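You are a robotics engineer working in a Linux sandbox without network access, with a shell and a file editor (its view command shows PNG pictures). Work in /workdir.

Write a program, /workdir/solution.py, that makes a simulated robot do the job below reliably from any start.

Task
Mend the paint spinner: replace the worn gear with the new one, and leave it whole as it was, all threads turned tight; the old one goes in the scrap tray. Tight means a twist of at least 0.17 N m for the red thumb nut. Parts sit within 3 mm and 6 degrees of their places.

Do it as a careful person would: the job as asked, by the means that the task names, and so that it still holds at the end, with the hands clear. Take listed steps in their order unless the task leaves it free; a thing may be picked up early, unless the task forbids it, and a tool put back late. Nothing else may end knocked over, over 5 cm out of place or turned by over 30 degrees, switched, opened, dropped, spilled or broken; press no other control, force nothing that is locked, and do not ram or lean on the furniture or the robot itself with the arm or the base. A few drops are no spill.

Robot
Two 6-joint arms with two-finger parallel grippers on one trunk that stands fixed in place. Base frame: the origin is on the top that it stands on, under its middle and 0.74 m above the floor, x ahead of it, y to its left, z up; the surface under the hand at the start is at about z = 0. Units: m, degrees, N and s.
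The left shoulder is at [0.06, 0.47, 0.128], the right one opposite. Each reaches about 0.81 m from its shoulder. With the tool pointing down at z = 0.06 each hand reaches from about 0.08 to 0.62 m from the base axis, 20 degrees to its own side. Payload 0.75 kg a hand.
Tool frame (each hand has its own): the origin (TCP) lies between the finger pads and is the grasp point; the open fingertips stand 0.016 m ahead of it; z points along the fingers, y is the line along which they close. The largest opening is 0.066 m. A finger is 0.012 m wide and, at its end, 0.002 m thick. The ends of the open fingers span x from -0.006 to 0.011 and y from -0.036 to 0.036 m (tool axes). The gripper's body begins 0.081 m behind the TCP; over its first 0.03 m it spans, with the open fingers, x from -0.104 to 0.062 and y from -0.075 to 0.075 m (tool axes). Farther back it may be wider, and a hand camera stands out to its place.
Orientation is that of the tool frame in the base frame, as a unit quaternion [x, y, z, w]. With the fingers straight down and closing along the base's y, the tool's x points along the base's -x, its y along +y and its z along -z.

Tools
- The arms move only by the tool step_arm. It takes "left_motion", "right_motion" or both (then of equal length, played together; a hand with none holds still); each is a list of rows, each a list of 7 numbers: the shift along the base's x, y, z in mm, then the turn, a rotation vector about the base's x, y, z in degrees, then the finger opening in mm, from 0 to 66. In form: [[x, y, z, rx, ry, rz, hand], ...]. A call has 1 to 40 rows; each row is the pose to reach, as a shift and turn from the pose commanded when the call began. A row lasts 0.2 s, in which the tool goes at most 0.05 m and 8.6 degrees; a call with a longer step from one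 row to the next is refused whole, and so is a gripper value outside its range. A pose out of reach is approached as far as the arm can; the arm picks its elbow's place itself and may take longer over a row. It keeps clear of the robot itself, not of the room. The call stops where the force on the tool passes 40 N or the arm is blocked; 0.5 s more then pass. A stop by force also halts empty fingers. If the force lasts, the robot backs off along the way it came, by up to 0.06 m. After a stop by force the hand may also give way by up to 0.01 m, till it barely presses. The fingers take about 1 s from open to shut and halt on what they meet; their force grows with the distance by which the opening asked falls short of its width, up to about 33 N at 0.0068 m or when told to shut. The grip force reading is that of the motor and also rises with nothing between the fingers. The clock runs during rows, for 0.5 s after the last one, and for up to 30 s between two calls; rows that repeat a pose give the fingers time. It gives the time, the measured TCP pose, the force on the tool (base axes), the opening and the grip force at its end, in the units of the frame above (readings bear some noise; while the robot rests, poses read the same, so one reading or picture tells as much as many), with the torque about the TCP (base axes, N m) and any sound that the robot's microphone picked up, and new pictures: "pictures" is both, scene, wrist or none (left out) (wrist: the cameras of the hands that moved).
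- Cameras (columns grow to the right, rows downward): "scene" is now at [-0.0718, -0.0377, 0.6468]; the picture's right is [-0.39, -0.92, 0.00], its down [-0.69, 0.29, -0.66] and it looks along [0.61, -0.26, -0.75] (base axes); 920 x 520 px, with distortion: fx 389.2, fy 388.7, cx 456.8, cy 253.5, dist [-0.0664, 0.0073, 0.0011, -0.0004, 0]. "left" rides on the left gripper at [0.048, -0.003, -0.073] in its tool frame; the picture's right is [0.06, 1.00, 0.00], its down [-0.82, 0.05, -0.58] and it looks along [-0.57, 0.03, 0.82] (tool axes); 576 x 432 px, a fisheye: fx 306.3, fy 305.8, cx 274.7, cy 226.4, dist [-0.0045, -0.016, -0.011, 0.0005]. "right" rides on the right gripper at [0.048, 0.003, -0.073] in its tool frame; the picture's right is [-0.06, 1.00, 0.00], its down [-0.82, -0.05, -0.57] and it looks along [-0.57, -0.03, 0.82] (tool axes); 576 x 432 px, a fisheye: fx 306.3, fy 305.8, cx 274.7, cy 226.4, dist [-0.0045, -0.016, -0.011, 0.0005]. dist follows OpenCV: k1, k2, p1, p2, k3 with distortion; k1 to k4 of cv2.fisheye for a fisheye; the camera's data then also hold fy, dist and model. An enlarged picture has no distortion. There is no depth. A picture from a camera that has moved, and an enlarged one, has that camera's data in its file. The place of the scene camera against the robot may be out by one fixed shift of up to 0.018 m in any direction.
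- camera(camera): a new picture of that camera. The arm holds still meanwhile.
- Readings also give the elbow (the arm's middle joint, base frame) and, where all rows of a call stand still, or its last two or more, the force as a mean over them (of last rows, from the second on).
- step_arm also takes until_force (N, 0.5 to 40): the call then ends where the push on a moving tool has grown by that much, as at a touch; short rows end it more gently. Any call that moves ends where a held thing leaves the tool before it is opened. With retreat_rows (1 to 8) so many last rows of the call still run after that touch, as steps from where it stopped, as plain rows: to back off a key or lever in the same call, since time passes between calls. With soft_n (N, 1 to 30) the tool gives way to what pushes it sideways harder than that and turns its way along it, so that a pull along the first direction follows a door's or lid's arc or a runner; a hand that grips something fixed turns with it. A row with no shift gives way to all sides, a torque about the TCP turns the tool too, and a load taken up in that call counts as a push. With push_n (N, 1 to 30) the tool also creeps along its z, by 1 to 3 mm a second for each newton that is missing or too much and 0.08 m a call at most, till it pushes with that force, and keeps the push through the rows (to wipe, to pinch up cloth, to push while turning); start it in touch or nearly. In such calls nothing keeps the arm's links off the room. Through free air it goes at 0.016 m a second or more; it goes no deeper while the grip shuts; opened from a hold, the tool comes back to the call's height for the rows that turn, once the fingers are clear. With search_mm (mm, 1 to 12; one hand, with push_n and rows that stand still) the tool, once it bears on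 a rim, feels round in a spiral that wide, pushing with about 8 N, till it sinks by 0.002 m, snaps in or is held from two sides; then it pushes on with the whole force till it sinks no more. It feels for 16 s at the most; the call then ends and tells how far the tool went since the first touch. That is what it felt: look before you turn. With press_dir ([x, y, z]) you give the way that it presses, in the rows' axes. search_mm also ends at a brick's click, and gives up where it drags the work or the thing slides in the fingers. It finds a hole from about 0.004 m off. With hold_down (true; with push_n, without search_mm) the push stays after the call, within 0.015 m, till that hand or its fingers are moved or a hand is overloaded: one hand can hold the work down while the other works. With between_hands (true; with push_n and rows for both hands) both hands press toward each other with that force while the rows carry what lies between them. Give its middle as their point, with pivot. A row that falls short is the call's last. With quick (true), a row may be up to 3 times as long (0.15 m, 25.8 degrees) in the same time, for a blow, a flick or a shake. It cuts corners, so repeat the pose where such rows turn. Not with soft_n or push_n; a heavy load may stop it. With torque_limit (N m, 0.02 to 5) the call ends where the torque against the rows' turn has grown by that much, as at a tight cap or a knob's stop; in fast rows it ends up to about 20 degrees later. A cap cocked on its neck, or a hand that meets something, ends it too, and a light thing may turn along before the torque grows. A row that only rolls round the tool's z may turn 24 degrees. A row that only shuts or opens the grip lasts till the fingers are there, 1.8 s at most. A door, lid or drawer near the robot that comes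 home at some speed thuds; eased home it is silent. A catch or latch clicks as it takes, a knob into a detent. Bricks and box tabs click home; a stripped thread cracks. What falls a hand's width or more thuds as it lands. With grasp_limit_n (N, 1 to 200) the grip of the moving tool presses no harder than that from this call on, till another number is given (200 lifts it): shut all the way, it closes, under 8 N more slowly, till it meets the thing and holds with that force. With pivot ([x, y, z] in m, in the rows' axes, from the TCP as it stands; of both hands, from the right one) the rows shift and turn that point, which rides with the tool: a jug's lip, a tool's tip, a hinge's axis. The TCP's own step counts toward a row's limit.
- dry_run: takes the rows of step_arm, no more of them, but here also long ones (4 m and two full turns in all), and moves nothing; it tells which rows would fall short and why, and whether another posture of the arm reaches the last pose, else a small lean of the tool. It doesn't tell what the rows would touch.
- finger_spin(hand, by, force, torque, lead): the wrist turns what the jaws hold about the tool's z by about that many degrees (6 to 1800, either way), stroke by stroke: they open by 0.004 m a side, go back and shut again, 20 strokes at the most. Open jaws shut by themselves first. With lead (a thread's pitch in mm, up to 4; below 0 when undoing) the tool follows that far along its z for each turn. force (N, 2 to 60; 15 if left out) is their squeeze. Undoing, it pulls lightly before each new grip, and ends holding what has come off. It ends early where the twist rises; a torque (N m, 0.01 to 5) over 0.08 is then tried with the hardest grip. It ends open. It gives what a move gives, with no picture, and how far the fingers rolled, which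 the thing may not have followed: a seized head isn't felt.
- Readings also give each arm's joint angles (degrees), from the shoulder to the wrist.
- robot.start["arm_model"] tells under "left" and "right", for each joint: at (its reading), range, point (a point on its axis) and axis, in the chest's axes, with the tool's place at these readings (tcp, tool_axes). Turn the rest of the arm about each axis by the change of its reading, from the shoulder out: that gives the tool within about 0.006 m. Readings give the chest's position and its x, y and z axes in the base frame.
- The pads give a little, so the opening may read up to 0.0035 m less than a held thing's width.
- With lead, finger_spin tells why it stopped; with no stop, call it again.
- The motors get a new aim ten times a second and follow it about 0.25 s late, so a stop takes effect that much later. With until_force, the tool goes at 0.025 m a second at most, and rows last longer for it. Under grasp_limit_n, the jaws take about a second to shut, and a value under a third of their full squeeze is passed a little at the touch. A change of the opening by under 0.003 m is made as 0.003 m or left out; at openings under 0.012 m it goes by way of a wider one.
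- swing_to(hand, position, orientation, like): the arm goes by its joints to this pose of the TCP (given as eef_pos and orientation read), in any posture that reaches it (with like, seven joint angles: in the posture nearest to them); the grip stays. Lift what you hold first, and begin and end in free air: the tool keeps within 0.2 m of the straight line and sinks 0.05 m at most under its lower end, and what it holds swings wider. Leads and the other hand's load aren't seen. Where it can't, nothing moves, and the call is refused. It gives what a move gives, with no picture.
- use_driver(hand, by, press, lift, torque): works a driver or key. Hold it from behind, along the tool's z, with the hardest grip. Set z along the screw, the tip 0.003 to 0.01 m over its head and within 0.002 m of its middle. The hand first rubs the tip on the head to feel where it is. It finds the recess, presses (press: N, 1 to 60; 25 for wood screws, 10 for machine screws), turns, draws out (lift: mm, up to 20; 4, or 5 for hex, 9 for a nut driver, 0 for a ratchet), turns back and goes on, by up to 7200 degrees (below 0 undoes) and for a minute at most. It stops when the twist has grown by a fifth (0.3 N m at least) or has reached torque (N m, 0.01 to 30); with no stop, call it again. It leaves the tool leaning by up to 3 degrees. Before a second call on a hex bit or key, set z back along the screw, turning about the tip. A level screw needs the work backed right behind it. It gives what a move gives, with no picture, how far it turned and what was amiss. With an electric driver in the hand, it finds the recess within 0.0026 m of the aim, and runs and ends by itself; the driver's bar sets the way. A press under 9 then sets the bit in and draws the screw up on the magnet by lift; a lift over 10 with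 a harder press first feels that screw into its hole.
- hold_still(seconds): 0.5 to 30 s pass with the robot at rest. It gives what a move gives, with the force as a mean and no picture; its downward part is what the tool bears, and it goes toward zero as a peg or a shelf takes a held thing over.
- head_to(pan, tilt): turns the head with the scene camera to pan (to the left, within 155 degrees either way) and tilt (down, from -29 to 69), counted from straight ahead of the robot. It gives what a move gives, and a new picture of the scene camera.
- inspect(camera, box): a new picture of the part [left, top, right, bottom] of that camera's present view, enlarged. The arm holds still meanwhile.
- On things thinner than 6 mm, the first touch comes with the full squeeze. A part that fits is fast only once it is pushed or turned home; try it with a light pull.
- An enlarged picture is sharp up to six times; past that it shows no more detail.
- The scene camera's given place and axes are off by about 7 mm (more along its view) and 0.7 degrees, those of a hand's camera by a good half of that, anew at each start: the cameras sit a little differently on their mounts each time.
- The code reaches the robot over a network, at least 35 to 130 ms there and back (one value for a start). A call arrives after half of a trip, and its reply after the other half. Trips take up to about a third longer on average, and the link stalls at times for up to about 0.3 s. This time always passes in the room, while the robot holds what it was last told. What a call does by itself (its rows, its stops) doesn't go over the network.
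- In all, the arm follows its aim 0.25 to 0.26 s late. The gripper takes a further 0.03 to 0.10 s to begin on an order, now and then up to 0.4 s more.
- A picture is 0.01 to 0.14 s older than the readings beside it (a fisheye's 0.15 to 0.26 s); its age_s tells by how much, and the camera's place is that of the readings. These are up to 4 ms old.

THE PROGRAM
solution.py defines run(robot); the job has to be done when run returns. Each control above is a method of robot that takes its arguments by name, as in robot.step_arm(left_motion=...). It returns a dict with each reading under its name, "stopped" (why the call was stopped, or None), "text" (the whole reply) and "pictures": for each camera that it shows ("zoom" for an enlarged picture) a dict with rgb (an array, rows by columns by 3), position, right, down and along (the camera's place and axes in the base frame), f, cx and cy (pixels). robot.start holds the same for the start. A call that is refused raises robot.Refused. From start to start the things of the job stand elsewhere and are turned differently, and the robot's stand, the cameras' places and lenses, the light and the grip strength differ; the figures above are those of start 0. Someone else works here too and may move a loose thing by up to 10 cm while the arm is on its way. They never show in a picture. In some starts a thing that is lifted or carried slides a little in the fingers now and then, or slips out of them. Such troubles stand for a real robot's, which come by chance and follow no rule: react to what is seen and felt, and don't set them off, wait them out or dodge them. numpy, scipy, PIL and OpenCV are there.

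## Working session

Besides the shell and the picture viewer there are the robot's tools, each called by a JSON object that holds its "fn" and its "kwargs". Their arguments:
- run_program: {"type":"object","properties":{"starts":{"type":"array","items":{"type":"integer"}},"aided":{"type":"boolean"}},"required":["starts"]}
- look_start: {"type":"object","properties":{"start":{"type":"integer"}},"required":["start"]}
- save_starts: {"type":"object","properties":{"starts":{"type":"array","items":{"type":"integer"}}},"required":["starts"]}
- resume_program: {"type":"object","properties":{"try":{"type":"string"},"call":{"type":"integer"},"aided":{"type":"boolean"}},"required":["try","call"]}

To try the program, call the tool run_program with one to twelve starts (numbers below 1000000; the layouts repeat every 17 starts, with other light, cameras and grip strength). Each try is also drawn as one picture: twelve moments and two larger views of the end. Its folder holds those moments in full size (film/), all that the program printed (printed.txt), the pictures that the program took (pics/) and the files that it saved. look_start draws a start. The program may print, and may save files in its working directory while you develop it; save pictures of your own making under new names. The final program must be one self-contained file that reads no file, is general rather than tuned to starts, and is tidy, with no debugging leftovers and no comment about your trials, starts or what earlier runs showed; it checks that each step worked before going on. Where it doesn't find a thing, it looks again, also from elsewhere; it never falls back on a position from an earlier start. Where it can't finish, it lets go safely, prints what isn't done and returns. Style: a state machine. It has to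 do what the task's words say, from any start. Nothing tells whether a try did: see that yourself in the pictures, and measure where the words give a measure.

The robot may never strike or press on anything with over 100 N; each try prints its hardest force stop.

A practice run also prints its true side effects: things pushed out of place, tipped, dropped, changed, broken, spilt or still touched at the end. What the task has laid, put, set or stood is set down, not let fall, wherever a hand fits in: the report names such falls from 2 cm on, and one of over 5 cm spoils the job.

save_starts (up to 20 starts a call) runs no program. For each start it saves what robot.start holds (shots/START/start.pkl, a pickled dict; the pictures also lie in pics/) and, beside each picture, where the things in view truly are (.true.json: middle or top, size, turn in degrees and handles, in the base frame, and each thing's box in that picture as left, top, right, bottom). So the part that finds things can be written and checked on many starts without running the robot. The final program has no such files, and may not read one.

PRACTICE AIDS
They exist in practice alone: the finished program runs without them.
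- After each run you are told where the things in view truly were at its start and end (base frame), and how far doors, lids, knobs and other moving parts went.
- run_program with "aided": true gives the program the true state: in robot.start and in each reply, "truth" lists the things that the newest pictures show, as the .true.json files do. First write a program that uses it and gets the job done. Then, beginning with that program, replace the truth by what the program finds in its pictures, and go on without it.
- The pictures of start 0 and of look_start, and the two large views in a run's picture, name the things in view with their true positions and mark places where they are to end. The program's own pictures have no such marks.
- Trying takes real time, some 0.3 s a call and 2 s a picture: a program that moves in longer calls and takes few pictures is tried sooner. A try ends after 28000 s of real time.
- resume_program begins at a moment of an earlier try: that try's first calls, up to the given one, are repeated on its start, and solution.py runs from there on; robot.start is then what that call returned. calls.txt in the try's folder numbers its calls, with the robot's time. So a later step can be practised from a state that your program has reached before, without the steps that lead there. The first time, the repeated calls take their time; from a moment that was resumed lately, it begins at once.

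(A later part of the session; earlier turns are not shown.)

```bash
cd /workdir; ls; wc -l src/*; cat build.sh; cat src/a_head.py src/b_shapes.py
```

```text
a2.py
baseT.pkl
build.sh
cam.py
dev.json
dev2.py
dev3.py
dev4.py
devlib.py
e1.py
e10.py
e11.py
e12.py
e2.py
e3.py
e4.py
e5.py
e6.py
e7.py
e8.py
e9.py
ed.py
f1.py
f2.py
f3.py
g1.py
g10.py
g2.py
g3.py
g4.py
g5.py
g6.py
g7.py
g8.py
g9.py
kin.py
layouts.py
p1.py
pics
plot.py
rl.py
runs
shots
solution.py
src
src_018
start0
tools_sheet.py
view
vis0.py
vt.py
   84 src/a_head.py
  119 src/b_shapes.py
  178 src/c_view.py
  220 src/d_arm.py
  492 src/e_job.py
   85 src/z_dev.py
 1178 total
#!/bin/bash
# build.sh dev '{json}' | final
cd /workdir
cat src/a_head.py src/b_shapes.py src/c_view.py src/d_arm.py src/e_job.py > solution.py
if [ "$1" = dev ]; then cat src/z_dev.py >> solution.py; echo "${2:-{\}}" > dev.json; fi
python3 -c "import ast;ast.parse(open('solution.py').read())" && wc -l solution.py && cat dev.json
"""Mends the paint spinner: strips it, scraps the worn gear, fits the new one and builds it up again.

Lengths are in mm and angles in degrees. Poses are 4 x 4 matrices in the frame of the arm's readings.
"""
from contextlib import suppress
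from dataclasses import dataclass
from enum import Enum, auto
from itertools import product

import cv2
import numpy as np
from numpy.linalg import inv, norm
from scipy.optimize import least_squares
from scipy.spatial.transform import Rotation


# ---------------------------------------------------------------------------------------- poses

UP = np.array([0., 0., 1.])


def pose(x=0., y=0., z=0., rx=0., ry=0., rz=0.):
    """A pose from a position and a rotation vector."""
    T = np.eye(4)
    T[:3, :3] = Rotation.from_rotvec([rx, ry, rz], degrees=True).as_matrix()
    T[:3, 3] = x, y, z
    return T


def down(x, y, z, yaw):
    """The tool pointing down, with its x axis (the camera's side) along the azimuth yaw."""
    return pose(x, y, z, rz=yaw) @ pose(rx=180)


def gap(A, B):
    """The shift and the turn, in base axes, that lead from pose B to pose A."""
    turn = Rotation.from_matrix(A[:3, :3] @ B[:3, :3].T).as_rotvec(degrees=True)
    return np.r_[A[:3, 3] - B[:3, 3], turn]


def moved(T, shift=(0, 0, 0), turn=(0, 0, 0)):
    """T shifted, and turned about its own origin, in base axes."""
    out = pose(0, 0, 0, *turn) @ T
    out[:3, 3] = T[:3, 3] + shift
    return out


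def raised(T, by):
    return moved(T, (0, 0, by))


def apply(T, points):
    return np.asarray(points, float) @ T[:3, :3].T + T[:3, 3]


def frame(axes, origin):
    """A pose from three rounded axes and an origin in metres."""
    u, _, v = np.linalg.svd(np.array(axes, float).T)
    T = np.eye(4)
    T[:3, :3], T[:3, 3] = u @ v, np.array(origin) * 1000
    return T


def heading(vector):
    return np.degrees(np.arctan2(vector[1], vector[0]))


def facing(T, yaw):
    """T turned about its own z, which points up, until its x has this heading."""
    return T @ pose(rz=yaw - heading(T[:3, 0]))


def angle(a, b):
    return np.degrees(np.arctan2(norm(np.cross(a, b)), a @ b))


def wrap(value, period=360):
    return (value + period / 2) % period - period / 2


def span(half, step):
    count = int(round(half / step))
    return np.arange(-count, count + 1) * step


# --------------------------------------------------------------------------------------- shapes
# A shape is a table of edge points: place, outward normal, wall (the point shows only where its
# wall faces the camera) and tone (how the colour inside differs from the colour outside).

ANY, LIGHT, DARK = (0, 0, 0), (.5, .5, .5), (-.5, -.5, -.5)
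COOL, WARM, RED = (-1, 0, 1), (1, 0, -1), (1, -1, 0)


def circle(radius, z, tone, centre=(0, 0), count=None, wall=0):
    count = count or int(np.clip(radius * 6, 16, 160))
    a = np.arange(count) * 2 * np.pi / count
    normal = np.stack([np.cos(a), np.sin(a), 0 * a], 1)
    return np.c_[normal * radius + [*centre, z], normal, np.full(count, wall), np.tile(tone, (count, 1))]


def polygon(corners, z, tone, step=2.):
    corners, rows = np.array(corners, float), []
    for a, b in zip(corners, np.roll(corners, -1, 0)):
        along, count = (b - a) / norm(b - a), max(1, round(norm(b - a) / step))
        rows += [[*(a + (b - a) * (k + .5) / count), z, along[1], -along[0], 0, 0, *tone] for k in range(count)]
    return np.array(rows)


def box(x0, y0, x1, y1, z, tone, step=2.):
    return polygon([(x0, y0), (x1, y0), (x1, y1), (x0, y1)], z, tone, step)


def teeth(count, tip, root, tip_width, root_width, z, tone):
    profile = (root, -root_width), (tip, -tip_width), (tip, tip_width), (root, root_width)
    polar = [(r, 2 * np.pi * k / count + w / 2 / r) for k in range(count) for r, w in profile]
    return polygon([(r * np.cos(a), r * np.sin(a)) for r, a in polar], z, tone, 9)


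def join(*shapes):
    return np.vstack(shapes)


def battery_band(x, y, green_side):
    a = np.radians(span(40, 8))
    return np.c_[0 * a + x, y + 7 * np.sin(a), 24.3 + 7 * np.cos(a),
                 np.tile([-green_side, 0, 0, 0, -1, 1, 0], (len(a), 1))]


def compound_gear(tone):
    return dict(rough=join(circle(21, 5.2, tone, count=40), circle(2.7, 21, DARK)),
                fine=join(teeth(42, 22, 20, .94, 2.1, 5.2, tone), circle(2.72, 21, DARK, count=40)),
                radius=22, height=21, period=360 / 42, grain=.25,
                width=14, tips=8, seat=(34, 17.3), pin=45.5, leeway=.6)


@dataclass(eq=False)
class Thing:
    """Something on the table. Its frame stands at the middle of its underside."""
    name: str
    rough: np.ndarray       # smooth outline, for finding it
    fine: np.ndarray        # all its edges, for measuring it
    radius: float
    height: float
    rims: tuple = ()        # further edges, which help to measure it but not to tell its turn
    period: float = 360     # the turn after which it looks the same
    grain: float = .6       # the blur at which its fine edges still show
    round: bool = True      # whether the rough outline is the same at every turn
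    stretch: float = 0      # half the length of its straight middle, if it is oblong
    width: float = 0        # the opening that holds it
    tips: float = 0         # the height of the fingertips when they hold it
    aside: float = 2.5      # its place along the tool's x when it is held
    seat: tuple = (0, 0)    # x and z of its place in the spinner's base
    pin: float = 82.1       # the height of the pin's tip that it goes over
    leeway: float = 1.      # how well it has to be centred over that tip

    def discs(self, T):
        """The middles and radii of discs that cover its ground at the pose T, with that of fingers round it."""
        return [(apply(T, (x, 0, 0))[:2], max(25, self.radius - self.stretch)) for x in {-self.stretch, 0, self.stretch}]

    def hull(self, T, margin=0.):
        """Points that enclose it at the pose T."""
        rim = circle(self.radius, 0, ANY, count=24) if self.round else self.rough
        rim = rim[:, :2] + margin * rim[:, 3:5]
        return apply(T, [(x, y, z) for x, y in rim for z in (0, self.rough[0, 2])])


BASE = Thing('spinner', join(circle(79.85, 32.1, COOL, count=48), circle(77, 32.1, DARK, count=48)),
             join(box(-30.2, -66.1, 30.2, -37, 20.9, ANY), battery_band(9.8, -44.5, -1), battery_band(-9.8, -59, 1),
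                  *[join(circle(5.5, 40.5, ANY, (x, 0), 24), circle(1.55, 49.8, LIGHT, (x, 0))) for x in (-65, 65)]),
             radius=80, height=85,
             rims=(circle(79.85, 32.1, COOL), circle(77, 32.1, DARK), circle(77, 15.5, LIGHT, wall=-1)))
NUT = Thing('red nut', join(circle(12.2, 14, RED, count=32), circle(3.2, 14, DARK)),
            join(teeth(36, 12.5, 11.83, .61, 1.4, 14, RED), circle(3.23, 14, DARK, count=40)),
            radius=13, height=14, period=10, grain=.2, width=24, tips=3, aside=0, seat=(0, 70.5), leeway=.5)
DOTS = [(r * np.cos(2 * np.pi * k / count), r * np.sin(2 * np.pi * k / count))
        for r, count in ((40, 12), (56, 12), (70, 24)) for k in range(count)]
PLATTER = Thing('platter', circle(79.5, 6, (-.6, .3, 1), count=64),
                join(*[circle(1.62, 6, DARK, dot, 8) for dot in DOTS]),
                radius=80, height=20, period=30, grain=.7, width=31.5, tips=8.5, seat=(0, 50.5), leeway=.8)
BRIDGE = Thing('bridge', box(-73, -14, 73, 14, 10, WARM, 6),
               join(box(-73, -14, 73, 14, 10, (1, .2, -.6)),
                    *[circle(r, 10, (-1, 0, 0), (x, 0), 24)
                      for x, r in ((-65, 3.17), (-34, 2.77), (0, 4.2), (34, 2.77), (65, 3.17))]),
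               radius=75, height=10, period=180, round=False, stretch=50, width=27.5, tips=1.5, seat=(0, 40.5))
BLACK = Thing('black gear', circle(26, 4.9, DARK, count=48),
              join(teeth(52, 27, 25.2, .97, 2.06, 4.9, ANY), circle(4.2, 15, ANY, count=40)),
              radius=27, height=15, period=360 / 52, grain=.25, width=18.5, tips=6.5, seat=(0, 24.2))
WORN = Thing('worn gear', **compound_gear((.6, .8, -.6)))
NEW = Thing('new gear', **compound_gear((.2, .5, .8)))
TRAY_RIM = box(-54, -54, 54, 54, 26, RED, 8)
TRAY = Thing('scrap tray', TRAY_RIM, TRAY_RIM, radius=72, height=26, period=90, grain=1.5, round=False)
BOARD_RIM = box(-150, -380, 150, 380, 8, DARK, 30)

# The outline of the wide open fingertips as the hand's camera sees it, in the tool's frame.
FINGER_TIP = polygon([(-10.5, 37.1), (-1.5, 33), (8.8, 33.1), (4.6, 47)], 16, DARK, 1.)[:35]
FINGER_TIPS = join(FINGER_TIP, FINGER_TIP * [1, -1, 1, 1, -1, 1, 1, 1, 1, 1])


def finger_hulls(opening):
    """Points in the tool's frame that enclose each finger."""
    corners = (-3, -.7, 17), (9.5, -.7, 17), (9.5, 3.5, 17), (24, -.7, -18), (23, 12, -18), (-11.5, -.5, -50), (10, 25, -50)
    return [[(x, side * (opening / 2 + y), z) for x, y, z in corners] for side in (-1, 1)]
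```

```bash
cd /workdir; cat src/c_view.py
```

```text
# --------------------------------------------------------------------------------------- vision

class View:
    """A picture with its camera, in which shapes are sought and fitted by their edges."""

    def __init__(self, picture):
        self.rgb = picture['rgb']
        self.pose = frame([picture[k] for k in ('right', 'down', 'along')], picture['position'])
        self.focal = np.array([picture['f'], picture.get('fy', picture['f'])])
        self.centre = np.array([picture['cx'], picture['cy']])
        self.model, self.dist = picture.get('model'), picture.get('dist')
        self.size = np.array(self.rgb.shape[1::-1])
        self.log = np.log(self.rgb.astype(np.float32) + 25)
        self.hidden = np.zeros(self.rgb.shape[:2], np.uint8)

    def project(self, points):
        p = apply(inv(self.pose), points)
        xy = p[..., :2] / np.maximum(p[..., 2:], 1)
        if self.dist is not None:
            r = np.hypot(xy[..., :1], xy[..., 1:]) + 1e-9
            if self.model == 'fisheye':
                t = np.arctan(r)
                xy = xy * t / r * np.polyval([*self.dist[::-1], 1], t * t)
            else:
                xy = xy * np.polyval([self.dist[1], self.dist[0], 1], r * r)
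        return xy * self.focal + self.centre

    def scale(self, point):
        """Pixels for each mm at this point."""
        return self.focal[0] / norm(point - self.pose[:3, 3])

    def hide(self, points):
        """Leaves out what lies behind the hull of these points."""
        hull = cv2.convexHull(np.clip(self.project(points), -2e4, 2e4).astype(np.int32))
        cv2.fillConvexPoly(self.hidden, hull, 1)

    def shows(self, uv):
        inside = ((uv > 3) & (uv < self.size - 4)).all(-1)
        col, row = np.moveaxis(np.clip(np.rint(uv), 0, self.size - 1).astype(int), -1, 0)
        return inside & (self.hidden[row, col] == 0), row, col

    def sample(self, points):
        """The log colours at these points, and which of them are in view."""
        seen, row, col = self.shows(self.project(points))
        return self.log[row, col], seen

    def trace(self, T, shape):
        """A shape's points in space and in the picture, their normals there, and which face the camera."""
        points, outward = apply(T, shape[:, :3]), shape[:, 3:6] @ T[:3, :3].T
        uv = self.project(points)
        along = self.project(points + .05 * np.cross(T[:3, 2], outward)) - uv
        normal = along[:, ::-1] * [1, -1] / (norm(along, axis=1)[:, None] + 1e-12)
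        normal *= np.sign(((self.project(points + .05 * outward) - uv) * normal).sum(1))[:, None]
        sight = self.pose[:3, 3] - points
        facing = shape[:, 6] * (outward * sight).sum(1) >= .15 * norm(sight, axis=1) * abs(shape[:, 6])
        return points, uv, normal, facing

    @staticmethod
    def response(change, tone):
        """How strongly a change of colour across an edge agrees with the edge's tone."""
        return np.where(tone.any(-1), (change * tone).sum(-1), .5 * norm(change, axis=-1))

    def seek(self, poses, shifts, shape, blur, contrast=.1):
        """Scores the shape at every pose under every shift; blur is in mm. Gives a table of poses by shifts."""
        sigma = max(.8, blur * self.scale(poses[0][:3, 3]))
        smooth = cv2.GaussianBlur(self.log, (0, 0), sigma) * (-2.5 * sigma)
        d_row, d_col = np.gradient(smooth, axis=(0, 1))
        table = np.zeros((len(poses), len(shifts)))
        for i, T in enumerate(poses):
            points, _, normal, facing = self.trace(T, shape)
            points, normal, tone = points[facing], normal[facing].astype(np.float32), shape[facing, 7:]
            for k in range(0, len(shifts), 2000):
                seen, row, col = self.shows(self.project(points + shifts[k:k + 2000, None]))
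                value = self.response(d_col[row, col] * normal[:, :1] + d_row[row, col] * normal[:, 1:], tone)
                votes = (seen * value / (abs(value) + contrast)).sum(1)
                table[i, k:k + 2000] = votes / np.maximum(seen.sum(1), .4 * len(points))
        return table

    def peaks(self, poses, shifts, shape, blur, count=1, apart=3.):
        """The best scored poses that lie well apart, with their scores."""
        table = self.seek(poses, shifts, shape, blur)
        scores, out = table.max(0), []
        for _ in range(count):
            k = scores.argmax()
            out.append((moved(poses[table[:, k].argmax()], shifts[k]), scores[k]))
            scores[norm((shifts - shifts[k])[:, :2], axis=1) < apart] = -1
        return out

    def edges(self, T, shape, reach):
        """Looks for each point's edge within reach pixels. Gives the points, edges, normals, offsets and weights."""
        _, uv, normal, facing = self.trace(T, shape)
        keep = facing & self.shows(uv)[0]
        shape, uv, normal = shape[keep], uv[keep], normal[keep]
        if not keep.any():
            return shape[:, :3], uv, normal, np.zeros(0), np.zeros(0)
        steps = span(reach + 1, .5)
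        grid = (uv[:, None] + normal[:, None] * steps[:, None]).astype(np.float32)
        profile = cv2.remap(cv2.GaussianBlur(self.log, (0, 0), .8), grid[..., 0], grid[..., 1], cv2.INTER_CUBIC,
                            borderMode=cv2.BORDER_REPLICATE)
        value = self.response(profile[:, :-2] - profile[:, 2:], shape[:, None, 7:])
        before, here, after = value[:, :-2], value[:, 1:-1], value[:, 2:]
        merit = (here > before) * (here >= after) * here * np.exp(-(steps[2:-2] / reach) ** 2)
        at = np.arange(len(uv)), merit.argmax(1)
        found, peak = merit[at] > 0, here[at]
        bend = np.minimum(before[at] - 2 * peak + after[at], -1e-9)
        offset = found * (steps[2:-2][at[1]] + .25 * (before[at] - after[at]) / bend)
        return shape[:, :3], uv + normal * offset[:, None], normal, offset, found * peak ** 2 / (peak ** 2 + .02 ** 2)

    def fit(self, T, shape, doubt, reaches=(1., .7, .5, .4, .3)):
        """Refines the pose T, which may be off by doubt (three shifts, three turns); reaches are in mm."""
        twist, pixels = np.zeros(6), self.scale(T[:3, 3])
        for reach in np.maximum(np.array(reaches) * pixels, 1.5):
            points, uv, normal, _, weight = self.edges(T @ pose(*twist), shape, reach)

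            def misses(v):
                return ((self.project(apply(T @ pose(*v), points)) - uv) * normal).sum(1)

            for _ in range(4):
                miss = misses(twist)
                slopes = np.stack([(misses(twist + .01 * e) - miss) / .01 for e in np.eye(6)], 1)
                weighted = slopes.T * weight / (1 + (4 * miss / reach) ** 2)
                twist -= np.linalg.solve(weighted @ slopes + np.diag(np.power(doubt, -2.)),
                                         weighted @ miss + twist / np.square(doubt))
        return T @ pose(*twist)

    def match(self, T, shape):
        """The share of the shape's visible points that lie on an edge."""
        within = max(.7, .15 * self.scale(T[:3, 3]))
        _, _, _, offset, weight = self.edges(T, shape, 3 * within)
        return (weight * (abs(offset) < within)).sum() / max(len(offset), .3 * len(shape))


def level_grid(half, step):
    return np.array([(x, y, 0) for x, y in product(span(half, step), repeat=2)], float)


def locate(view, thing, guesses, spread, least=.52):
    """Measures a thing that lies within spread mm of one of the guesses. None if it isn't there."""
    def shifts(T, half, step, depth, depth_step):
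        ray = (T[:3, 3] - view.pose[:3, 3]) / norm(T[:3, 3] - view.pose[:3, 3])
        return (level_grid(half, step)[:, None] + span(depth, depth_step)[:, None] * ray).reshape(-1, 3)

    def turned(T, half, arc):
        return [T @ pose(rz=a) for a in span(min(half, thing.period / 2), np.degrees(arc / thing.radius))]

    def starts():
        """Ever bolder first guesses, each with how far its turn may be off."""
        yield guesses[0], 5
        for (half, swivel), guess in product([(8, 8), (spread, 180)][:1 + (spread > 8)], guesses):
            poses = [guess] if thing.round else turned(guess, swivel, 4)
            places = shifts(guess, half, 1.5 if thing.round else 2.5, .7 * half, 5)
            for T, _ in view.peaks(poses, places, thing.rough, 1.5, 3):
                T = view.fit(T, thing.rough, [3, 3, 3] + [thing.radius / 40] * 3, (3, 2, 1.5))
                yield T, 180 if thing.round else 2

    best, step = (0, None), 1.25 * thing.grain
    edges = join(thing.fine, *thing.rims)
    telling = thing.fine if spread > 8 else edges
    for T, swivel in starts():
        poses = turned(T, swivel, 1.5 * thing.grain)
        nearby = shifts(T, min(4 * step, 2.5), step, 4, max(1, 2 * step)) if len(poses) < 100 else level_grid(step, step)
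        (T, _), = view.peaks(poses, nearby, telling[::3 if len(telling) > 350 else 1], thing.grain)
        T = view.fit(T, edges, [3] * 6, thing.grain * np.array([3, 3, 2, 2, 1.5, 1, 1]))
        best = max(best, (view.match(T, telling), T), key=lambda entry: entry[0])
        if best[0] > .7:
            break
    return best[1] if best[0] >= least else None


def spot(view, thing, middle, half, count=3):
    """The likeliest poses of a thing that stands within half mm of the middle, from an overview."""
    turns = [0] if thing.round else span(thing.period / 2, np.degrees(6 / thing.radius))
    step = 2.5 if thing.round else 4
    outline = thing.rough[norm(thing.rough[:, :2], axis=1) > 5]
    found = view.peaks([middle @ pose(rz=a) for a in turns], level_grid(half, step), outline[::1 + len(outline) // 40],
                       min(step, thing.radius / 8 + .3), count, apart=thing.radius)
    return [T for T, score in found if score > .4]
```

```bash
cd /workdir; cat src/d_arm.py; cat src/z_dev.py; cat ed.py
```

```text
# ------------------------------------------------------------------------------------------ arm

class Setback(Exception):
    """A step did not work out."""


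class Arm:
    """One arm with its camera. The joints sag and stick, so each command leads the wanted pose by that much."""

    JOINTS = [0, 1, 3, 4, 5, 6]
    SHAKE = np.array([.7, 1.1, .9, .5, .6, .8])
    HAND = 200          # from the wrist to the TCP
    SPRING = .11        # the last joint's stiffness, in N m a degree
    STRETCH = 565       # the farthest that the wrist is sent from the shoulder

    def __init__(self, robot, side):
        start, model = robot.start, robot.start['arm_model'][side]
        chest = frame(start['chest axes'], start['chest position'])
        self.robot, self.side = robot, side
        self.zero = np.array(model['at'])[self.JOINTS]
        self.points = apply(chest, 1000 * np.array(model['point'])[self.JOINTS])
        self.axes = np.array(model['axis'])[self.JOINTS] @ chest[:3, :3].T
        self.home = chest @ frame(model['tool_axes'], model['tcp'])
        self.shoulder = self.points[1]
        self.offset = np.zeros(6)       # how far the joints truly stand from their readings
        self.read(start)
        self.goal = self.command = self.pose
        self.goal_joints, self.slack, self.trim = self.joints, np.zeros(6), np.zeros(6)
        self.opening = 66
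        self.lens = View(start['pictures'][side])
        self.mount = self.true_mount = inv(self.pose) @ self.lens.pose

    # kinematics

    def forward(self, joints):
        """The tool's pose at these joint angles, and how it changes with each of them."""
        T, points, axes = np.eye(4), [], []
        turns = Rotation.from_rotvec(self.axes * (joints - self.zero)[:, None], degrees=True).as_matrix()
        for point, axis, turn in zip(self.points, self.axes, turns):
            points.append(apply(T, point))
            axes.append(T[:3, :3] @ axis)
            T = T @ np.block([[turn, (point - turn @ point)[:, None]], [np.eye(4)[3]]])
        T = T @ self.home
        return T, np.c_[np.radians(np.cross(axes, T[:3, 3] - points)), axes].T

    def inverse(self, T, seed=None):
        """The joint angles for a pose, with the elbow up."""
        waist = self.bearing(T)
        joints = np.array([waist, 20, 80, 0, 80, wrap(waist + 180 - heading(T[:3, 0]))] if seed is None else seed)
        for _ in range(40):
            here, slopes = self.forward(joints)
            miss = gap(T, here)
            if abs(miss).max() < 1e-3:
                break
            change = np.linalg.solve(slopes.T @ slopes + 1e-3 * np.eye(6), slopes.T @ miss)
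            joints = joints + change * min(1, 15 / abs(change).max())
        return joints

    def bearing(self, T):
        return heading(T[:3, 3] - self.shoulder)

    def reach(self, T):
        return norm((T[:3, 3] - self.shoulder)[:2])

    def swung(self, T, rise):
        """The pose that the shoulder alone makes of T in raising it by so much."""
        turn = np.cross(T[:3, 3] - self.shoulder, [0, 0, 1]) * np.degrees(rise / self.reach(T) ** 2)
        return pose(*self.shoulder, *turn) @ pose(*-self.shoulder) @ T

    def leaned(self, T):
        """T with the fingers leaning outward as far as it takes to reach it."""
        axis = np.cross(T[:3, 3] - self.shoulder, [0, 0, 1]) / self.reach(T)
        for lean in range(50):
            L = moved(T, turn=axis * lean)
            if norm(apply(L, [0, 0, -self.HAND]) - self.shoulder) < self.STRETCH:
                return L
        raise Setback('a place is out of reach')

    # commands

    def note(self, reading, seed):
        self.joints = self.inverse(reading, seed) + self.offset
        self.pose = self.forward(self.joints)[0]

    def read(self, reply):
        side = self.side
        self.note(frame(Rotation.from_quat(reply[f'{side}_orientation']).as_matrix().T, reply[f'{side}_eef_pos']),
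                  np.array(reply[f'{side}_joint angles'])[self.JOINTS])
        self.width = 1000 * reply[f'{side}_width']
        self.twist = self.pose[:3, 2] @ reply[f'{side}_wrist_torque']

    def wound(self):
        """The twist in N m that the last joint exerts beyond its friction, told by how far it trails its command."""
        lag = self.inverse(self.command, self.goal_joints)[5] + self.offset[5] - self.joints[5]
        return self.SPRING * lag - .08

    def lead(self, shake=0):
        """The command that brings the joints to their goal against sag and friction."""
        reach = self.reach(self.goal) / 1000
        sag = np.array([0, 3.1 * reach - .35, .55, 0, 0, 0]) - self.trim
        friction = np.array([.28, 1.7 * reach, .5, .17, .22, .35])
        return self.forward(self.goal_joints - self.offset - sag + friction * self.slack + shake)[0]

    def aim(self, joints):
        self.slack = np.clip(self.slack + (joints - self.goal_joints) / .12, -1, 1)
        self.goal_joints, self.goal = joints, self.forward(joints)[0]
        return self.lead()

    def path(self, T, step):
        """The commands for a straight way to T in rows of at most step mm."""
        first, last, origin = self.goal_joints, self.inverse(T), self.goal[:3, 3]
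        way = gap(T, self.goal)
        turn = max(norm(way[3:]), abs((last - first) @ [-1, 0, 0, 0, 0, 1]))
        count, commands = int(np.ceil(max(norm(way[:3]) / step, turn / 6.5, 1))), []
        for share in np.arange(1, count + 1) / count:
            between = self.forward(first + share * (last - first))[0]
            between[:3, 3] = origin + share * way[:3]
            commands.append(self.aim(self.inverse(between, self.goal_joints)))
        return commands

    def play(self, rows, **options):
        motion = [[*map(float, row), self.opening] for row in rows]
        reply = self.robot.step_arm(**{f'{self.side}_motion': motion}, **options)
        self.read(reply)
        if reply['stopped'] or norm(gap(self.pose, self.command)[:3]) > 60:
            self.swing(raised(self.pose, 5))
            raise Setback(f'the arm stopped short ({reply["stopped"]})')

    def send(self, commands, **options):
        if len(commands) > 24:
            self.send(commands[:-24], **options)
        rows, self.command = [gap(C, self.command) for C in commands[-24:]], commands[-1]
        self.play(rows, **options)

    # moves

    def swing(self, T):
        """Goes to T by the joints, and sets the tracked command anew."""
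        self.command = self.aim(self.inverse(T))
        like = np.insert(self.goal_joints, 2, 0)
        self.read(self.robot.swing_to(hand=self.side, position=(self.command[:3, 3] / 1000).tolist(), like=like.tolist(),
                                      orientation=Rotation.from_matrix(self.command[:3, :3]).as_quat().tolist()))

    def move(self, *poses, step=35):
        """Goes through the poses and comes to rest without straining against the joints' friction."""
        commands = [C for T in poses for C in self.path(T, step)]
        self.slack[:] = 0
        self.send(commands + [commands[-1], self.lead()])

    def press(self, T, step=4):
        """Goes toward T and keeps pushing if something is in the way."""
        self.send(self.path(T, step))

    def relax(self):
        """Stays where the tool is, pushing on nothing."""
        self.aim(self.joints)
        self.slack[:] = 0
        self.send([self.lead()])

    def settle(self, T, step=25):
        """Goes to T and shakes the joints loose, so that they come to rest in the middle of their friction."""
        commands = self.path(T, step)
        self.slack[:] = 0
        self.send(commands + [self.lead(self.SHAKE * (1 - .08 * k) * (-1) ** k) for k in range(10)] + [self.lead()])
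        self.trim += .6 * np.clip(self.goal_joints - self.joints, -.6, .6)

    def roll(self, to, advance=0., step=24):
        """Turns the last joint alone to this angle, while the tool advances along its axis."""
        first, by = self.command, to - self.goal_joints[5]
        shares = np.linspace(0, 1, int(np.ceil(abs(by) / step + .01)) + 1)[1:]
        self.goal, self.command = (T @ pose(z=advance, rz=by) for T in (self.goal, first))
        self.goal_joints = self.inverse(self.goal, [*self.goal_joints[:5], to])
        self.play([np.r_[first[:3, 2] * advance, first[:3, 2] * by] * share for share in shares])

    def grip(self, opening, force=20):
        self.opening = opening
        self.send([self.command], grasp_limit_n=force)

    # camera

    def calibrate(self, sights):
        """Fits the wrist's offsets and the camera's mount to sights of one level thing: (joints, pose in the camera)."""
        def places(v):
            return [self.forward(joints + np.r_[0, 0, 0, v[:3]])[0] @ pose(*v[3:9]) @ self.true_mount @ seen
                    for joints, seen in sights]

        def misses(v):
            level = pose(*v[9:12], rz=v[12])
            return np.concatenate([v[:9] / [2, 2, 3, 5, 5, .1, .6, .6, .6],
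                                   *[gap(T, level) / np.repeat([.15, .06], 3) for T in places(v)]])

        first = places(np.zeros(9))[0]
        best = least_squares(misses, np.r_[np.zeros(9), first[:3, 3], heading(first[:3, 0])]).x
        self.true_mount = pose(*best[3:9]) @ self.true_mount
        self.offset[3:] += best[:3]
        self.aim(self.joints + np.r_[0, 0, 0, best[:3]])
        view = self.look(apply(self.pose, [(0, -46, 16), (0, 46, 16)]))
        view.hidden[:] = 0
        shifts = np.array(list(product(span(1.5, .5), span(1, .5), span(20, .5)))) @ self.pose[:3, :3].T
        (fingers, _), = view.peaks([self.pose], shifts, FINGER_TIPS, .4)
        fingers = inv(self.pose) @ view.fit(fingers, FINGER_TIPS, [.3, .3, 3, .05, .05, .05])
        self.true_mount = pose(z=-fingers[2, 3]) @ self.true_mount

    def look(self, points=None):
        """A view from the hand: enlarged round these points, or whole."""
        if points is None:
            view = View(self.robot.camera(camera=self.side)['pictures'][self.side])
        else:
            self.lens.pose = self.pose @ self.true_mount
            uv = self.lens.project(points)
            half = np.clip(np.ptp(uv, axis=0).max() / 2, 50, 200)
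            middle = np.clip((uv.min(0) + uv.max(0)) / 2, half, self.lens.size - half)
            box = np.r_[middle - half, middle + half].astype(int).tolist()
            view = View(self.robot.inspect(camera=self.side, box=box)['pictures']['zoom'])
        self.note(view.pose @ inv(self.mount), self.joints)
        view.pose = self.pose @ self.true_mount
        for hull in finger_hulls(self.width):
            view.hide(apply(self.pose, hull))
        return view


# ======================= dev only =======================
import pickle, os, time, io, json
np.set_printoptions(precision=2, suppress=True, linewidth=200)
CFG = json.load(open('/workdir/dev.json'))
THINGS = {t.name: t for t in (BASE, NUT, PLATTER, BRIDGE, BLACK, WORN, NEW, TRAY)}
T0 = time.time()
class Spy:
    def __init__(s, robot, start=None, n=0):
        s.r = robot; s.start = start or robot.start; s.n = n; s.Refused = robot.Refused; s.last = s.start; s.truth = {}
    def __getattr__(s, name):
        def f(**kw):
            s.n += 1
            r = getattr(s.r, name)(**kw)
            if 'clock' in r and 'right_width' in r: s.last = r
            for t in r.get('truth') or []: s.truth[t['name']] = t
            odd = [l for l in r['text'].split('\n') if l.split(':')[0] not in r and l.strip()] if name in ('step_arm', 'swing_to') else []
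            snd = {k: v for k, v in r.items() if 'sound' in k or 'hear' in k}
            if r.get('stopped') or odd or snd: log('!!', name, r.get('stopped'), odd[:3], snd)
            return r
        return f
SPY = None
def log(*a): print(f'[{SPY.n} {SPY.last["clock"]:.0f}s]', *a, flush=True)
def desc(T): return 'None' if T is None else '%s tilt %s yaw %.1f' % (T[:3, 3].round(1), (T[:2, 2] * 57.3).round(1), heading(T[:3, 0]))
def draw(v, T, M):
    im = v.rgb[..., ::-1].copy(); im[v.hidden > 0] = im[v.hidden > 0] // 2 + np.uint8([60, 0, 60])
    _, u, n, ok = v.trace(T, M); ok &= v.shows(u)[0]
    for p in u[ok]: cv2.circle(im, tuple(int(x) for x in p * 16), 16, (0, 255, 0), -1, cv2.LINE_AA, 4)
    return im
_locate = locate
def locate(view, thing, guesses, spread, least=.52):
    t = time.process_time(); T = _locate(view, thing, guesses, spread, 0); guess = guesses[0]
    m = 0 if T is None else view.match(T, thing.fine if spread > 8 else join(thing.fine, *thing.rims))
    log('  see', thing.name, 'm %.2f' % m, desc(T), 'd', None if T is None else (T - guess)[:3, 3].round(1), '%.1fs' % (time.process_time() - t))
    tag = f'v{SPY.n:04d}_{thing.name.split()[0]}'
    cv2.imwrite(tag + '.png', view.rgb[..., ::-1])
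    pickle.dump(({k: v for k, v in view.__dict__.items() if k not in ('log', 'rgb', 'hidden')}, np.packbits(view.hidden), thing.name, guess, spread, guesses, T), open(tag + '.pkl', 'wb'))
    return T if m >= least else None
def traced(cls, name, after):
    f = getattr(cls, name)
    def g(self, *a, **k):
        try: return f(self, *a, **k)
        finally: after(self, *a, **k)
    setattr(cls, name, g)
def armlog(tag):
    def g(arm, *a, **k):
        r = SPY.last
        log('   ', tag, arm.pose[:3, 3].round(1), 'e', gap(arm.pose, arm.goal), 'w %.1f' % arm.width, 'F', r['right_ft_force'], *(['q7 %.1f wound %.3f tw %.2f' % (arm.joints[5], arm.wound(), arm.twist)] if tag in ('roll', 'grip') else []))
    return g
for _n in ('settle', 'press', 'roll', 'grip', 'move'): traced(Arm, _n, armlog(_n))
traced(Job, 'check_hold', lambda j: log('  hold', desc(j.hold @ pose(rx=180))))
traced(Job, 'calibrate', lambda j: log('  mount', gap(j.arm.true_mount @ inv(j.arm.mount), np.eye(4)), 'offset', j.arm.offset[3:], 'scene', j.scene_shift, 'board', desc(j.board)))
class Pk(pickle.Pickler):
    def persistent_id(s, o):
        if isinstance(o, Thing): return ('T', o.name)
        if isinstance(o, State): return ('S', o.name)
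        if isinstance(o, Spy): return ('R', '')
class Un(pickle.Unpickler):
    def persistent_load(s, p): return THINGS[p[1]] if p[0] == 'T' else State[p[1]] if p[0] == 'S' else SPY
def save(job, state):
    arm = dict(job.arm.__dict__); arm['lens'] = dict(job.arm.lens.__dict__, log=None, rgb=None, hidden=None)
    Pk(open(f'ck{SPY.n:04d}.pkl', 'wb')).dump((dict(job.__dict__, arm=None), arm, state, SPY.n))
for _s in State:
    def _wrap(s):
        f = getattr(Job, s.name.lower(), None)
        def g(job):
            log('STATE', s.name, job.plan[0][0].name if job.plan else '', 'real %.0f' % (time.time() - T0)); save(job, s)
            if [s.name, len(job.plan)] == CFG.get('stop'): return State.DONE
            return f(job)
        if f: setattr(Job, s.name.lower(), g)
    _wrap(_s)
def run(robot):
    global SPY
    for k, v in CFG.get('const', {}).items(): setattr(Job, k, v)
    SPY = Spy(robot)
    if CFG.get('resume'):
        d, a, state, SPY.n = Un(open(CFG['resume'], 'rb')).load()
        job = Job.__new__(Job); job.__dict__.update(d); job.arm = Arm.__new__(Arm); job.arm.__dict__.update(a)
        job.arm.lens = View.__new__(View); job.arm.lens.__dict__.update(a['lens']); job.__dict__.update(CFG.get('set', {}))
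        job.arm.read(SPY.hold_still(seconds=.5))
        if CFG.get('script'): return exec(open(CFG['script']).read(), globals(), dict(job=job, arm=job.arm))
        first = Job.survey; Job.survey = lambda j: state
        return job.run()
    Job(SPY).run()
def sub(f, a, b, n=1):
    s=open(f).read(); assert s.count(a)>=1, (f,a); open(f,'w').write(s.replace(a,b,n))
def between(f, a, b, new):
    s=open(f).read(); i=s.index(a); j=s.index(b,i); open(f,'w').write(s[:i]+new+s[j:])
H='src/a_head.py'; S='src/b_shapes.py'; V='src/c_view.py'; J='src/e_job.py'; A='src/d_arm.py'; Z='src/z_dev.py'
```

```bash
cd /workdir; sed -n 1,260p src/e_job.py
```

```text
# ------------------------------------------------------------------------------------------ job

class State(Enum):
    SURVEY = auto()
    CALIBRATE = auto()
    DRAW_NEAR = auto()
    UNSCREW = auto()
    PICK = auto()
    PARK = auto()
    SCRAP = auto()
    FIT = auto()
    SCREW_ON = auto()
    TIGHTEN = auto()
    PUT_BACK = auto()
    LEAVE = auto()
    RECOVER = auto()
    GIVE_UP = auto()
    DONE = auto()


class Job:
    """The state machine. Each state is a method that checks its own result and returns the next state."""

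    WORK_REACH = 515    # the farthest from the shoulder that the hand works upright over the spinner
    STROKE = 160        # how far the last joint turns either way on the nut
    THREAD = 6          # the length of the nut's thread, with a pitch of 1
    TIGHT = .27         # the twist in N m that the nut is given
    PATIENCE = 14       # how many setbacks it puts up with
    POLE = (-40, 0)     # the robot's own neck

    def __init__(self, robot):
        self.robot, self.arm = robot, Arm(robot, 'right')
        self.plan = [(NUT, State.PARK), (PLATTER, State.PARK), (BRIDGE, State.PARK), (BLACK, State.PARK),
                     (WORN, State.SCRAP), (NEW, State.FIT), (BLACK, State.FIT), (BRIDGE, State.FIT),
                     (PLATTER, State.FIT), (NUT, State.FIT)]
        self.mounted = [WORN, BLACK, BRIDGE, PLATTER, NUT]
        self.place = {}             # where each loose thing was last seen
        self.held = None            # the thing in the hand
        self.hold = None            # its pose in the tool's frame
        self.board = None
        self.origin = None          # where the spinner stood, if it has been drawn away from there
        self.scene_shift = np.zeros(3)
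        self.clear = 135            # the height at which the tool travels
        self.failed = None          # the state of the last setback
        self.retried = False        # whether the held part has been tried twice in this grip

    def run(self):
        state, setbacks = State.SURVEY, 0
        while state is not State.DONE:
            try:
                state = getattr(self, state.name.lower())()
            except (Setback, self.robot.Refused) as setback:
                print(f'{state.name}: {setback}')
                setbacks += 1
                self.failed = self.failed if state is State.RECOVER else state
                state = State.RECOVER if setbacks <= self.PATIENCE else State.GIVE_UP

    # states

    def survey(self):
        """Gets both arms out of the way and finds the things from the head."""
        Arm(self.robot, 'left').swing(down(250, 330, 220, 150))
        self.arm.swing(self.rest())
        for pan, tilt in (-15, 60), (-35, 55), (5, 55):
            view = View(self.robot.head_to(pan=pan, tilt=tilt)['pictures']['scene'])
            found = {thing: spot(view, thing, pose(330, -150, z), 300) for thing, z in ((PLATTER, 58), (NEW, 8), (TRAY, 8))}
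            (self.board, score), = view.peaks([pose(340, -70, rz=a) for a in span(8, 1)], level_grid(140, 4), BOARD_RIM, 3)
            if all(found.values()) and score > .4:
                self.place = {thing: poses[0] for thing, poses in found.items()}
                return State.CALIBRATE
        raise Setback('the things are not all in sight')

    def calibrate(self):
        """Finds how the hand and its camera truly stand, from several views of the platter."""
        arm, expected, sights = self.arm, self.place[PLATTER], []
        over = self.above(self.grasp_pose(PLATTER, self.find(PLATTER)))
        for roll, side in (-120, 0), (120, 0), (0, 45), (0, -45):
            arm.roll(roll)
            arm.move(over @ pose(abs(side) / 2, side, rz=roll))
            view = arm.look(PLATTER.hull(self.place[PLATTER], 15))
            sights.append((arm.joints, inv(view.pose) @ self.measure(PLATTER, self.place[PLATTER], view=view, spread=25)))
        arm.move(over)
        arm.calibrate(sights)
        shift = (self.find_spinner() - expected)[:3, 3] * [1, 1, 0]
        if norm(shift) < 40:
            self.scene_shift = shift
            self.board, self.place[NEW], self.place[TRAY] = (moved(T, shift) for T in (self.board, self.place[NEW], self.place[TRAY]))
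        return State.DRAW_NEAR

    def draw_near(self):
        """Slides the spinner over the board to where the hand can work on it upright."""
        here = self.find_spinner()
        if self.arm.reach(here) <= self.WORK_REACH:
            return State.UNSCREW
        if self.origin is None:
            self.origin = here[:2, 3]
        places = here[:2, 3] + level_grid(200, 5)[:, :2]
        room = [self.over_board(places) - 10, self.WORK_REACH + 70 - norm(places - self.arm.shoulder[:2], axis=1)]
        for thing, share in product((NEW, TRAY), (.5, 1)):
            between = here[:2, 3] + share * (places - here[:2, 3])
            room.append(norm(between - self.place[thing][:2, 3], axis=1) - thing.radius - 25)
        self.slide(places[np.argmax(np.minimum(np.min(room, 0), 95) - .05 * norm(places - here[:2, 3], axis=1))])
        return State.DRAW_NEAR

    def unscrew(self):
        """Turns the nut back, stroke by stroke, until it rests loose on the spindle."""
        arm = self.arm
        self.find_spinner()
        self.reach_for(NUT, self.grasp_pose(NUT, self.seat(NUT), roll=self.STROKE), .8)
        rise = self.nut_rise()
        for _ in range(12):
            self.close_on(NUT, 25)
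            arm.roll(-self.STROKE, -self.STROKE / 180)
            arm.grip(NUT.width + 10)
            arm.roll(self.STROKE if rise < self.THREAD - .6 else 0)
            if rise >= self.THREAD - .6:
                self.rise()
                return State.PICK
            rise = self.nut_rise()
        raise Setback('the nut does not come loose')

    def pick(self):
        """Takes the next part off the spinner or from the table."""
        (thing, then), arm = self.plan[0], self.arm
        if thing in self.mounted or thing is PLATTER:
            self.find_spinner()
        if thing in self.mounted:
            self.place[thing] = self.seat(thing)
        self.reach_for(thing, self.grasp_pose(thing, self.find(thing)), 1.2)
        self.close_on(thing)
        self.held, self.hold, self.retried = thing, inv(arm.pose) @ self.place[thing], False
        self.rise(5 if thing in self.mounted else 12)
        if thing is PLATTER and BASE not in self.place:
            self.place[BASE] = self.place[PLATTER] @ pose(z=-PLATTER.seat[1])
        if thing in self.mounted:
            self.mounted.remove(thing)
        self.check_hold()
        return then

    def park(self):
        """Lays the part on a free spot."""
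        thing = self.held
        self.lay_down(self.free_place(thing))
        self.measure(thing, self.place[thing])
        return self.next_part()

    def scrap(self):
        """Lays the worn gear in the middle of the tray."""
        tray = self.find(TRAY)
        self.lay_down(pose(*tray[:3, 3] + 4 * UP, rz=self.arm.bearing(tray) + 180))
        gear, tray = (self.measure(thing, self.place[thing]) for thing in (WORN, TRAY))
        if abs((inv(tray) @ gear)[:2, 3]).max() > 32:
            raise Setback('the worn gear is not in the tray')
        return self.next_part()

    def fit(self):
        """Threads the part over its pin and takes it down to its seat."""
        thing, arm = self.held, self.arm
        loose = pose(z=self.THREAD * (thing is NUT))

        def entry():
            self.check_hold()
            if thing is not PLATTER:
                self.measure(self.marker, self.place[self.marker])
            return self.seat(thing) @ pose(z=thing.pin - thing.seat[1]) @ inv(self.hold)

        if thing is not PLATTER:
            self.find_spinner()
        self.travel(self.seat(thing) @ inv(self.hold))
        tip = entry()
        if angle(self.hold[:3, 2], -UP) > 10:
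            return self.regrip()
        tip = self.home_in(tip, entry, 8, thing.leeway, 0 if thing.round else thing.radius)
        arm.press(arm.swung(arm.goal, tip[2, 3] - 7 - arm.pose[2, 3]))
        if arm.pose[2, 3] > tip[2, 3] - 3:
            raise Setback(f'the {thing.name} missed its pin')
        self.bed(self.seat(thing) @ loose)
        self.let_go()
        if thing is not PLATTER:
            self.measure(self.marker, self.place[self.marker])
        seat = self.seat(thing) @ loose
        self.mounted.append(thing)
        off = inv(seat) @ self.measure(thing, seat)
        if norm(off[:3, 3]) > 2.5 or angle(off[:3, 2], UP) > 4:
            raise Setback(f'the {thing.name} does not sit right')
        return self.next_part()

    def screw_on(self):
        """Runs the nut down its thread in a light grip, which slips before the thread can suffer."""
        arm = self.arm
        self.find_spinner()
        self.reach_for(NUT, self.grasp_pose(NUT, self.find(NUT), roll=-self.STROKE), .8)
        rise = self.nut_rise()
        for _ in range(14):
            push = 3 * (rise > self.THREAD - 1)
            self.close_on(NUT, 8)
            arm.roll(self.STROKE, push + min(rise, self.STROKE / 180))
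            stiff = arm.wound() > .06
            arm.grip(NUT.width + 10)
            arm.roll(-self.STROKE, -push)
            before, rise = rise, self.nut_rise()
            if rise < 1 and (stiff or rise > before - .3):
                return State.TIGHTEN
        raise Setback('the nut does not run down')

    def tighten(self):
        """Turns the nut on by a few degrees at a time until it withstands the full twist."""
        arm = self.arm
        self.close_on(NUT, 30)
        while arm.wound() < self.TIGHT:
            if arm.goal_joints[5] > self.STROKE:
                raise Setback('the nut does not get tight')
            arm.roll(arm.goal_joints[5] + (self.TIGHT - arm.wound()) / arm.SPRING + .4)
        self.let_go()
        if self.nut_rise() > 1:
            raise Setback('the nut has stuck short of the platter')
        return State.PUT_BACK

    def put_back(self):
        """Slides the spinner back to where it stood."""
        if self.origin is None or norm(self.find_spinner()[:2, 3] - self.origin) < 15:
            return State.LEAVE
        self.slide(self.origin)
        return State.PUT_BACK

    def leave(self):
        self.rise()
        self.arm.move(self.rest())
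        print('The spinner is mended.')
        return State.DONE

    def recover(self):
        """Gets the hand clear after a setback, and tells which state to go on with."""
        if self.held and self.arm.width > self.held.width - 4:
            self.rise(5)
            if self.failed is State.FIT and self.retried:
                return self.regrip()
            self.retried = True
            return self.plan[0][1]
        self.held = None
        self.let_go()
        again = {State.PARK: State.PICK, State.SCRAP: State.PICK, State.FIT: State.PICK, State.TIGHTEN: State.SCREW_ON}
        return again.get(self.failed, self.failed)

    def give_up(self):
        """Sets down what the hand holds, gets clear and tells what is left to do."""
        with suppress(Setback, self.robot.Refused):
            if self.held and self.arm.width > self.held.width - 4:
                self.lay_down(self.free_place(self.held))
            self.let_go()
            self.arm.move(self.rest())
        left = [f'{then.name.lower()} the {thing.name}' for thing, then in self.plan]
        left += ['tighten the nut'] * (self.failed not in (State.PUT_BACK, State.LEAVE))
        left += ['put the spinner back'] * (self.origin is not None and self.failed is not State.LEAVE)
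        print('Not done: ' + ', '.join(left or ['move the hand clear']) + '.')
        return State.DONE

    # the spinner
```

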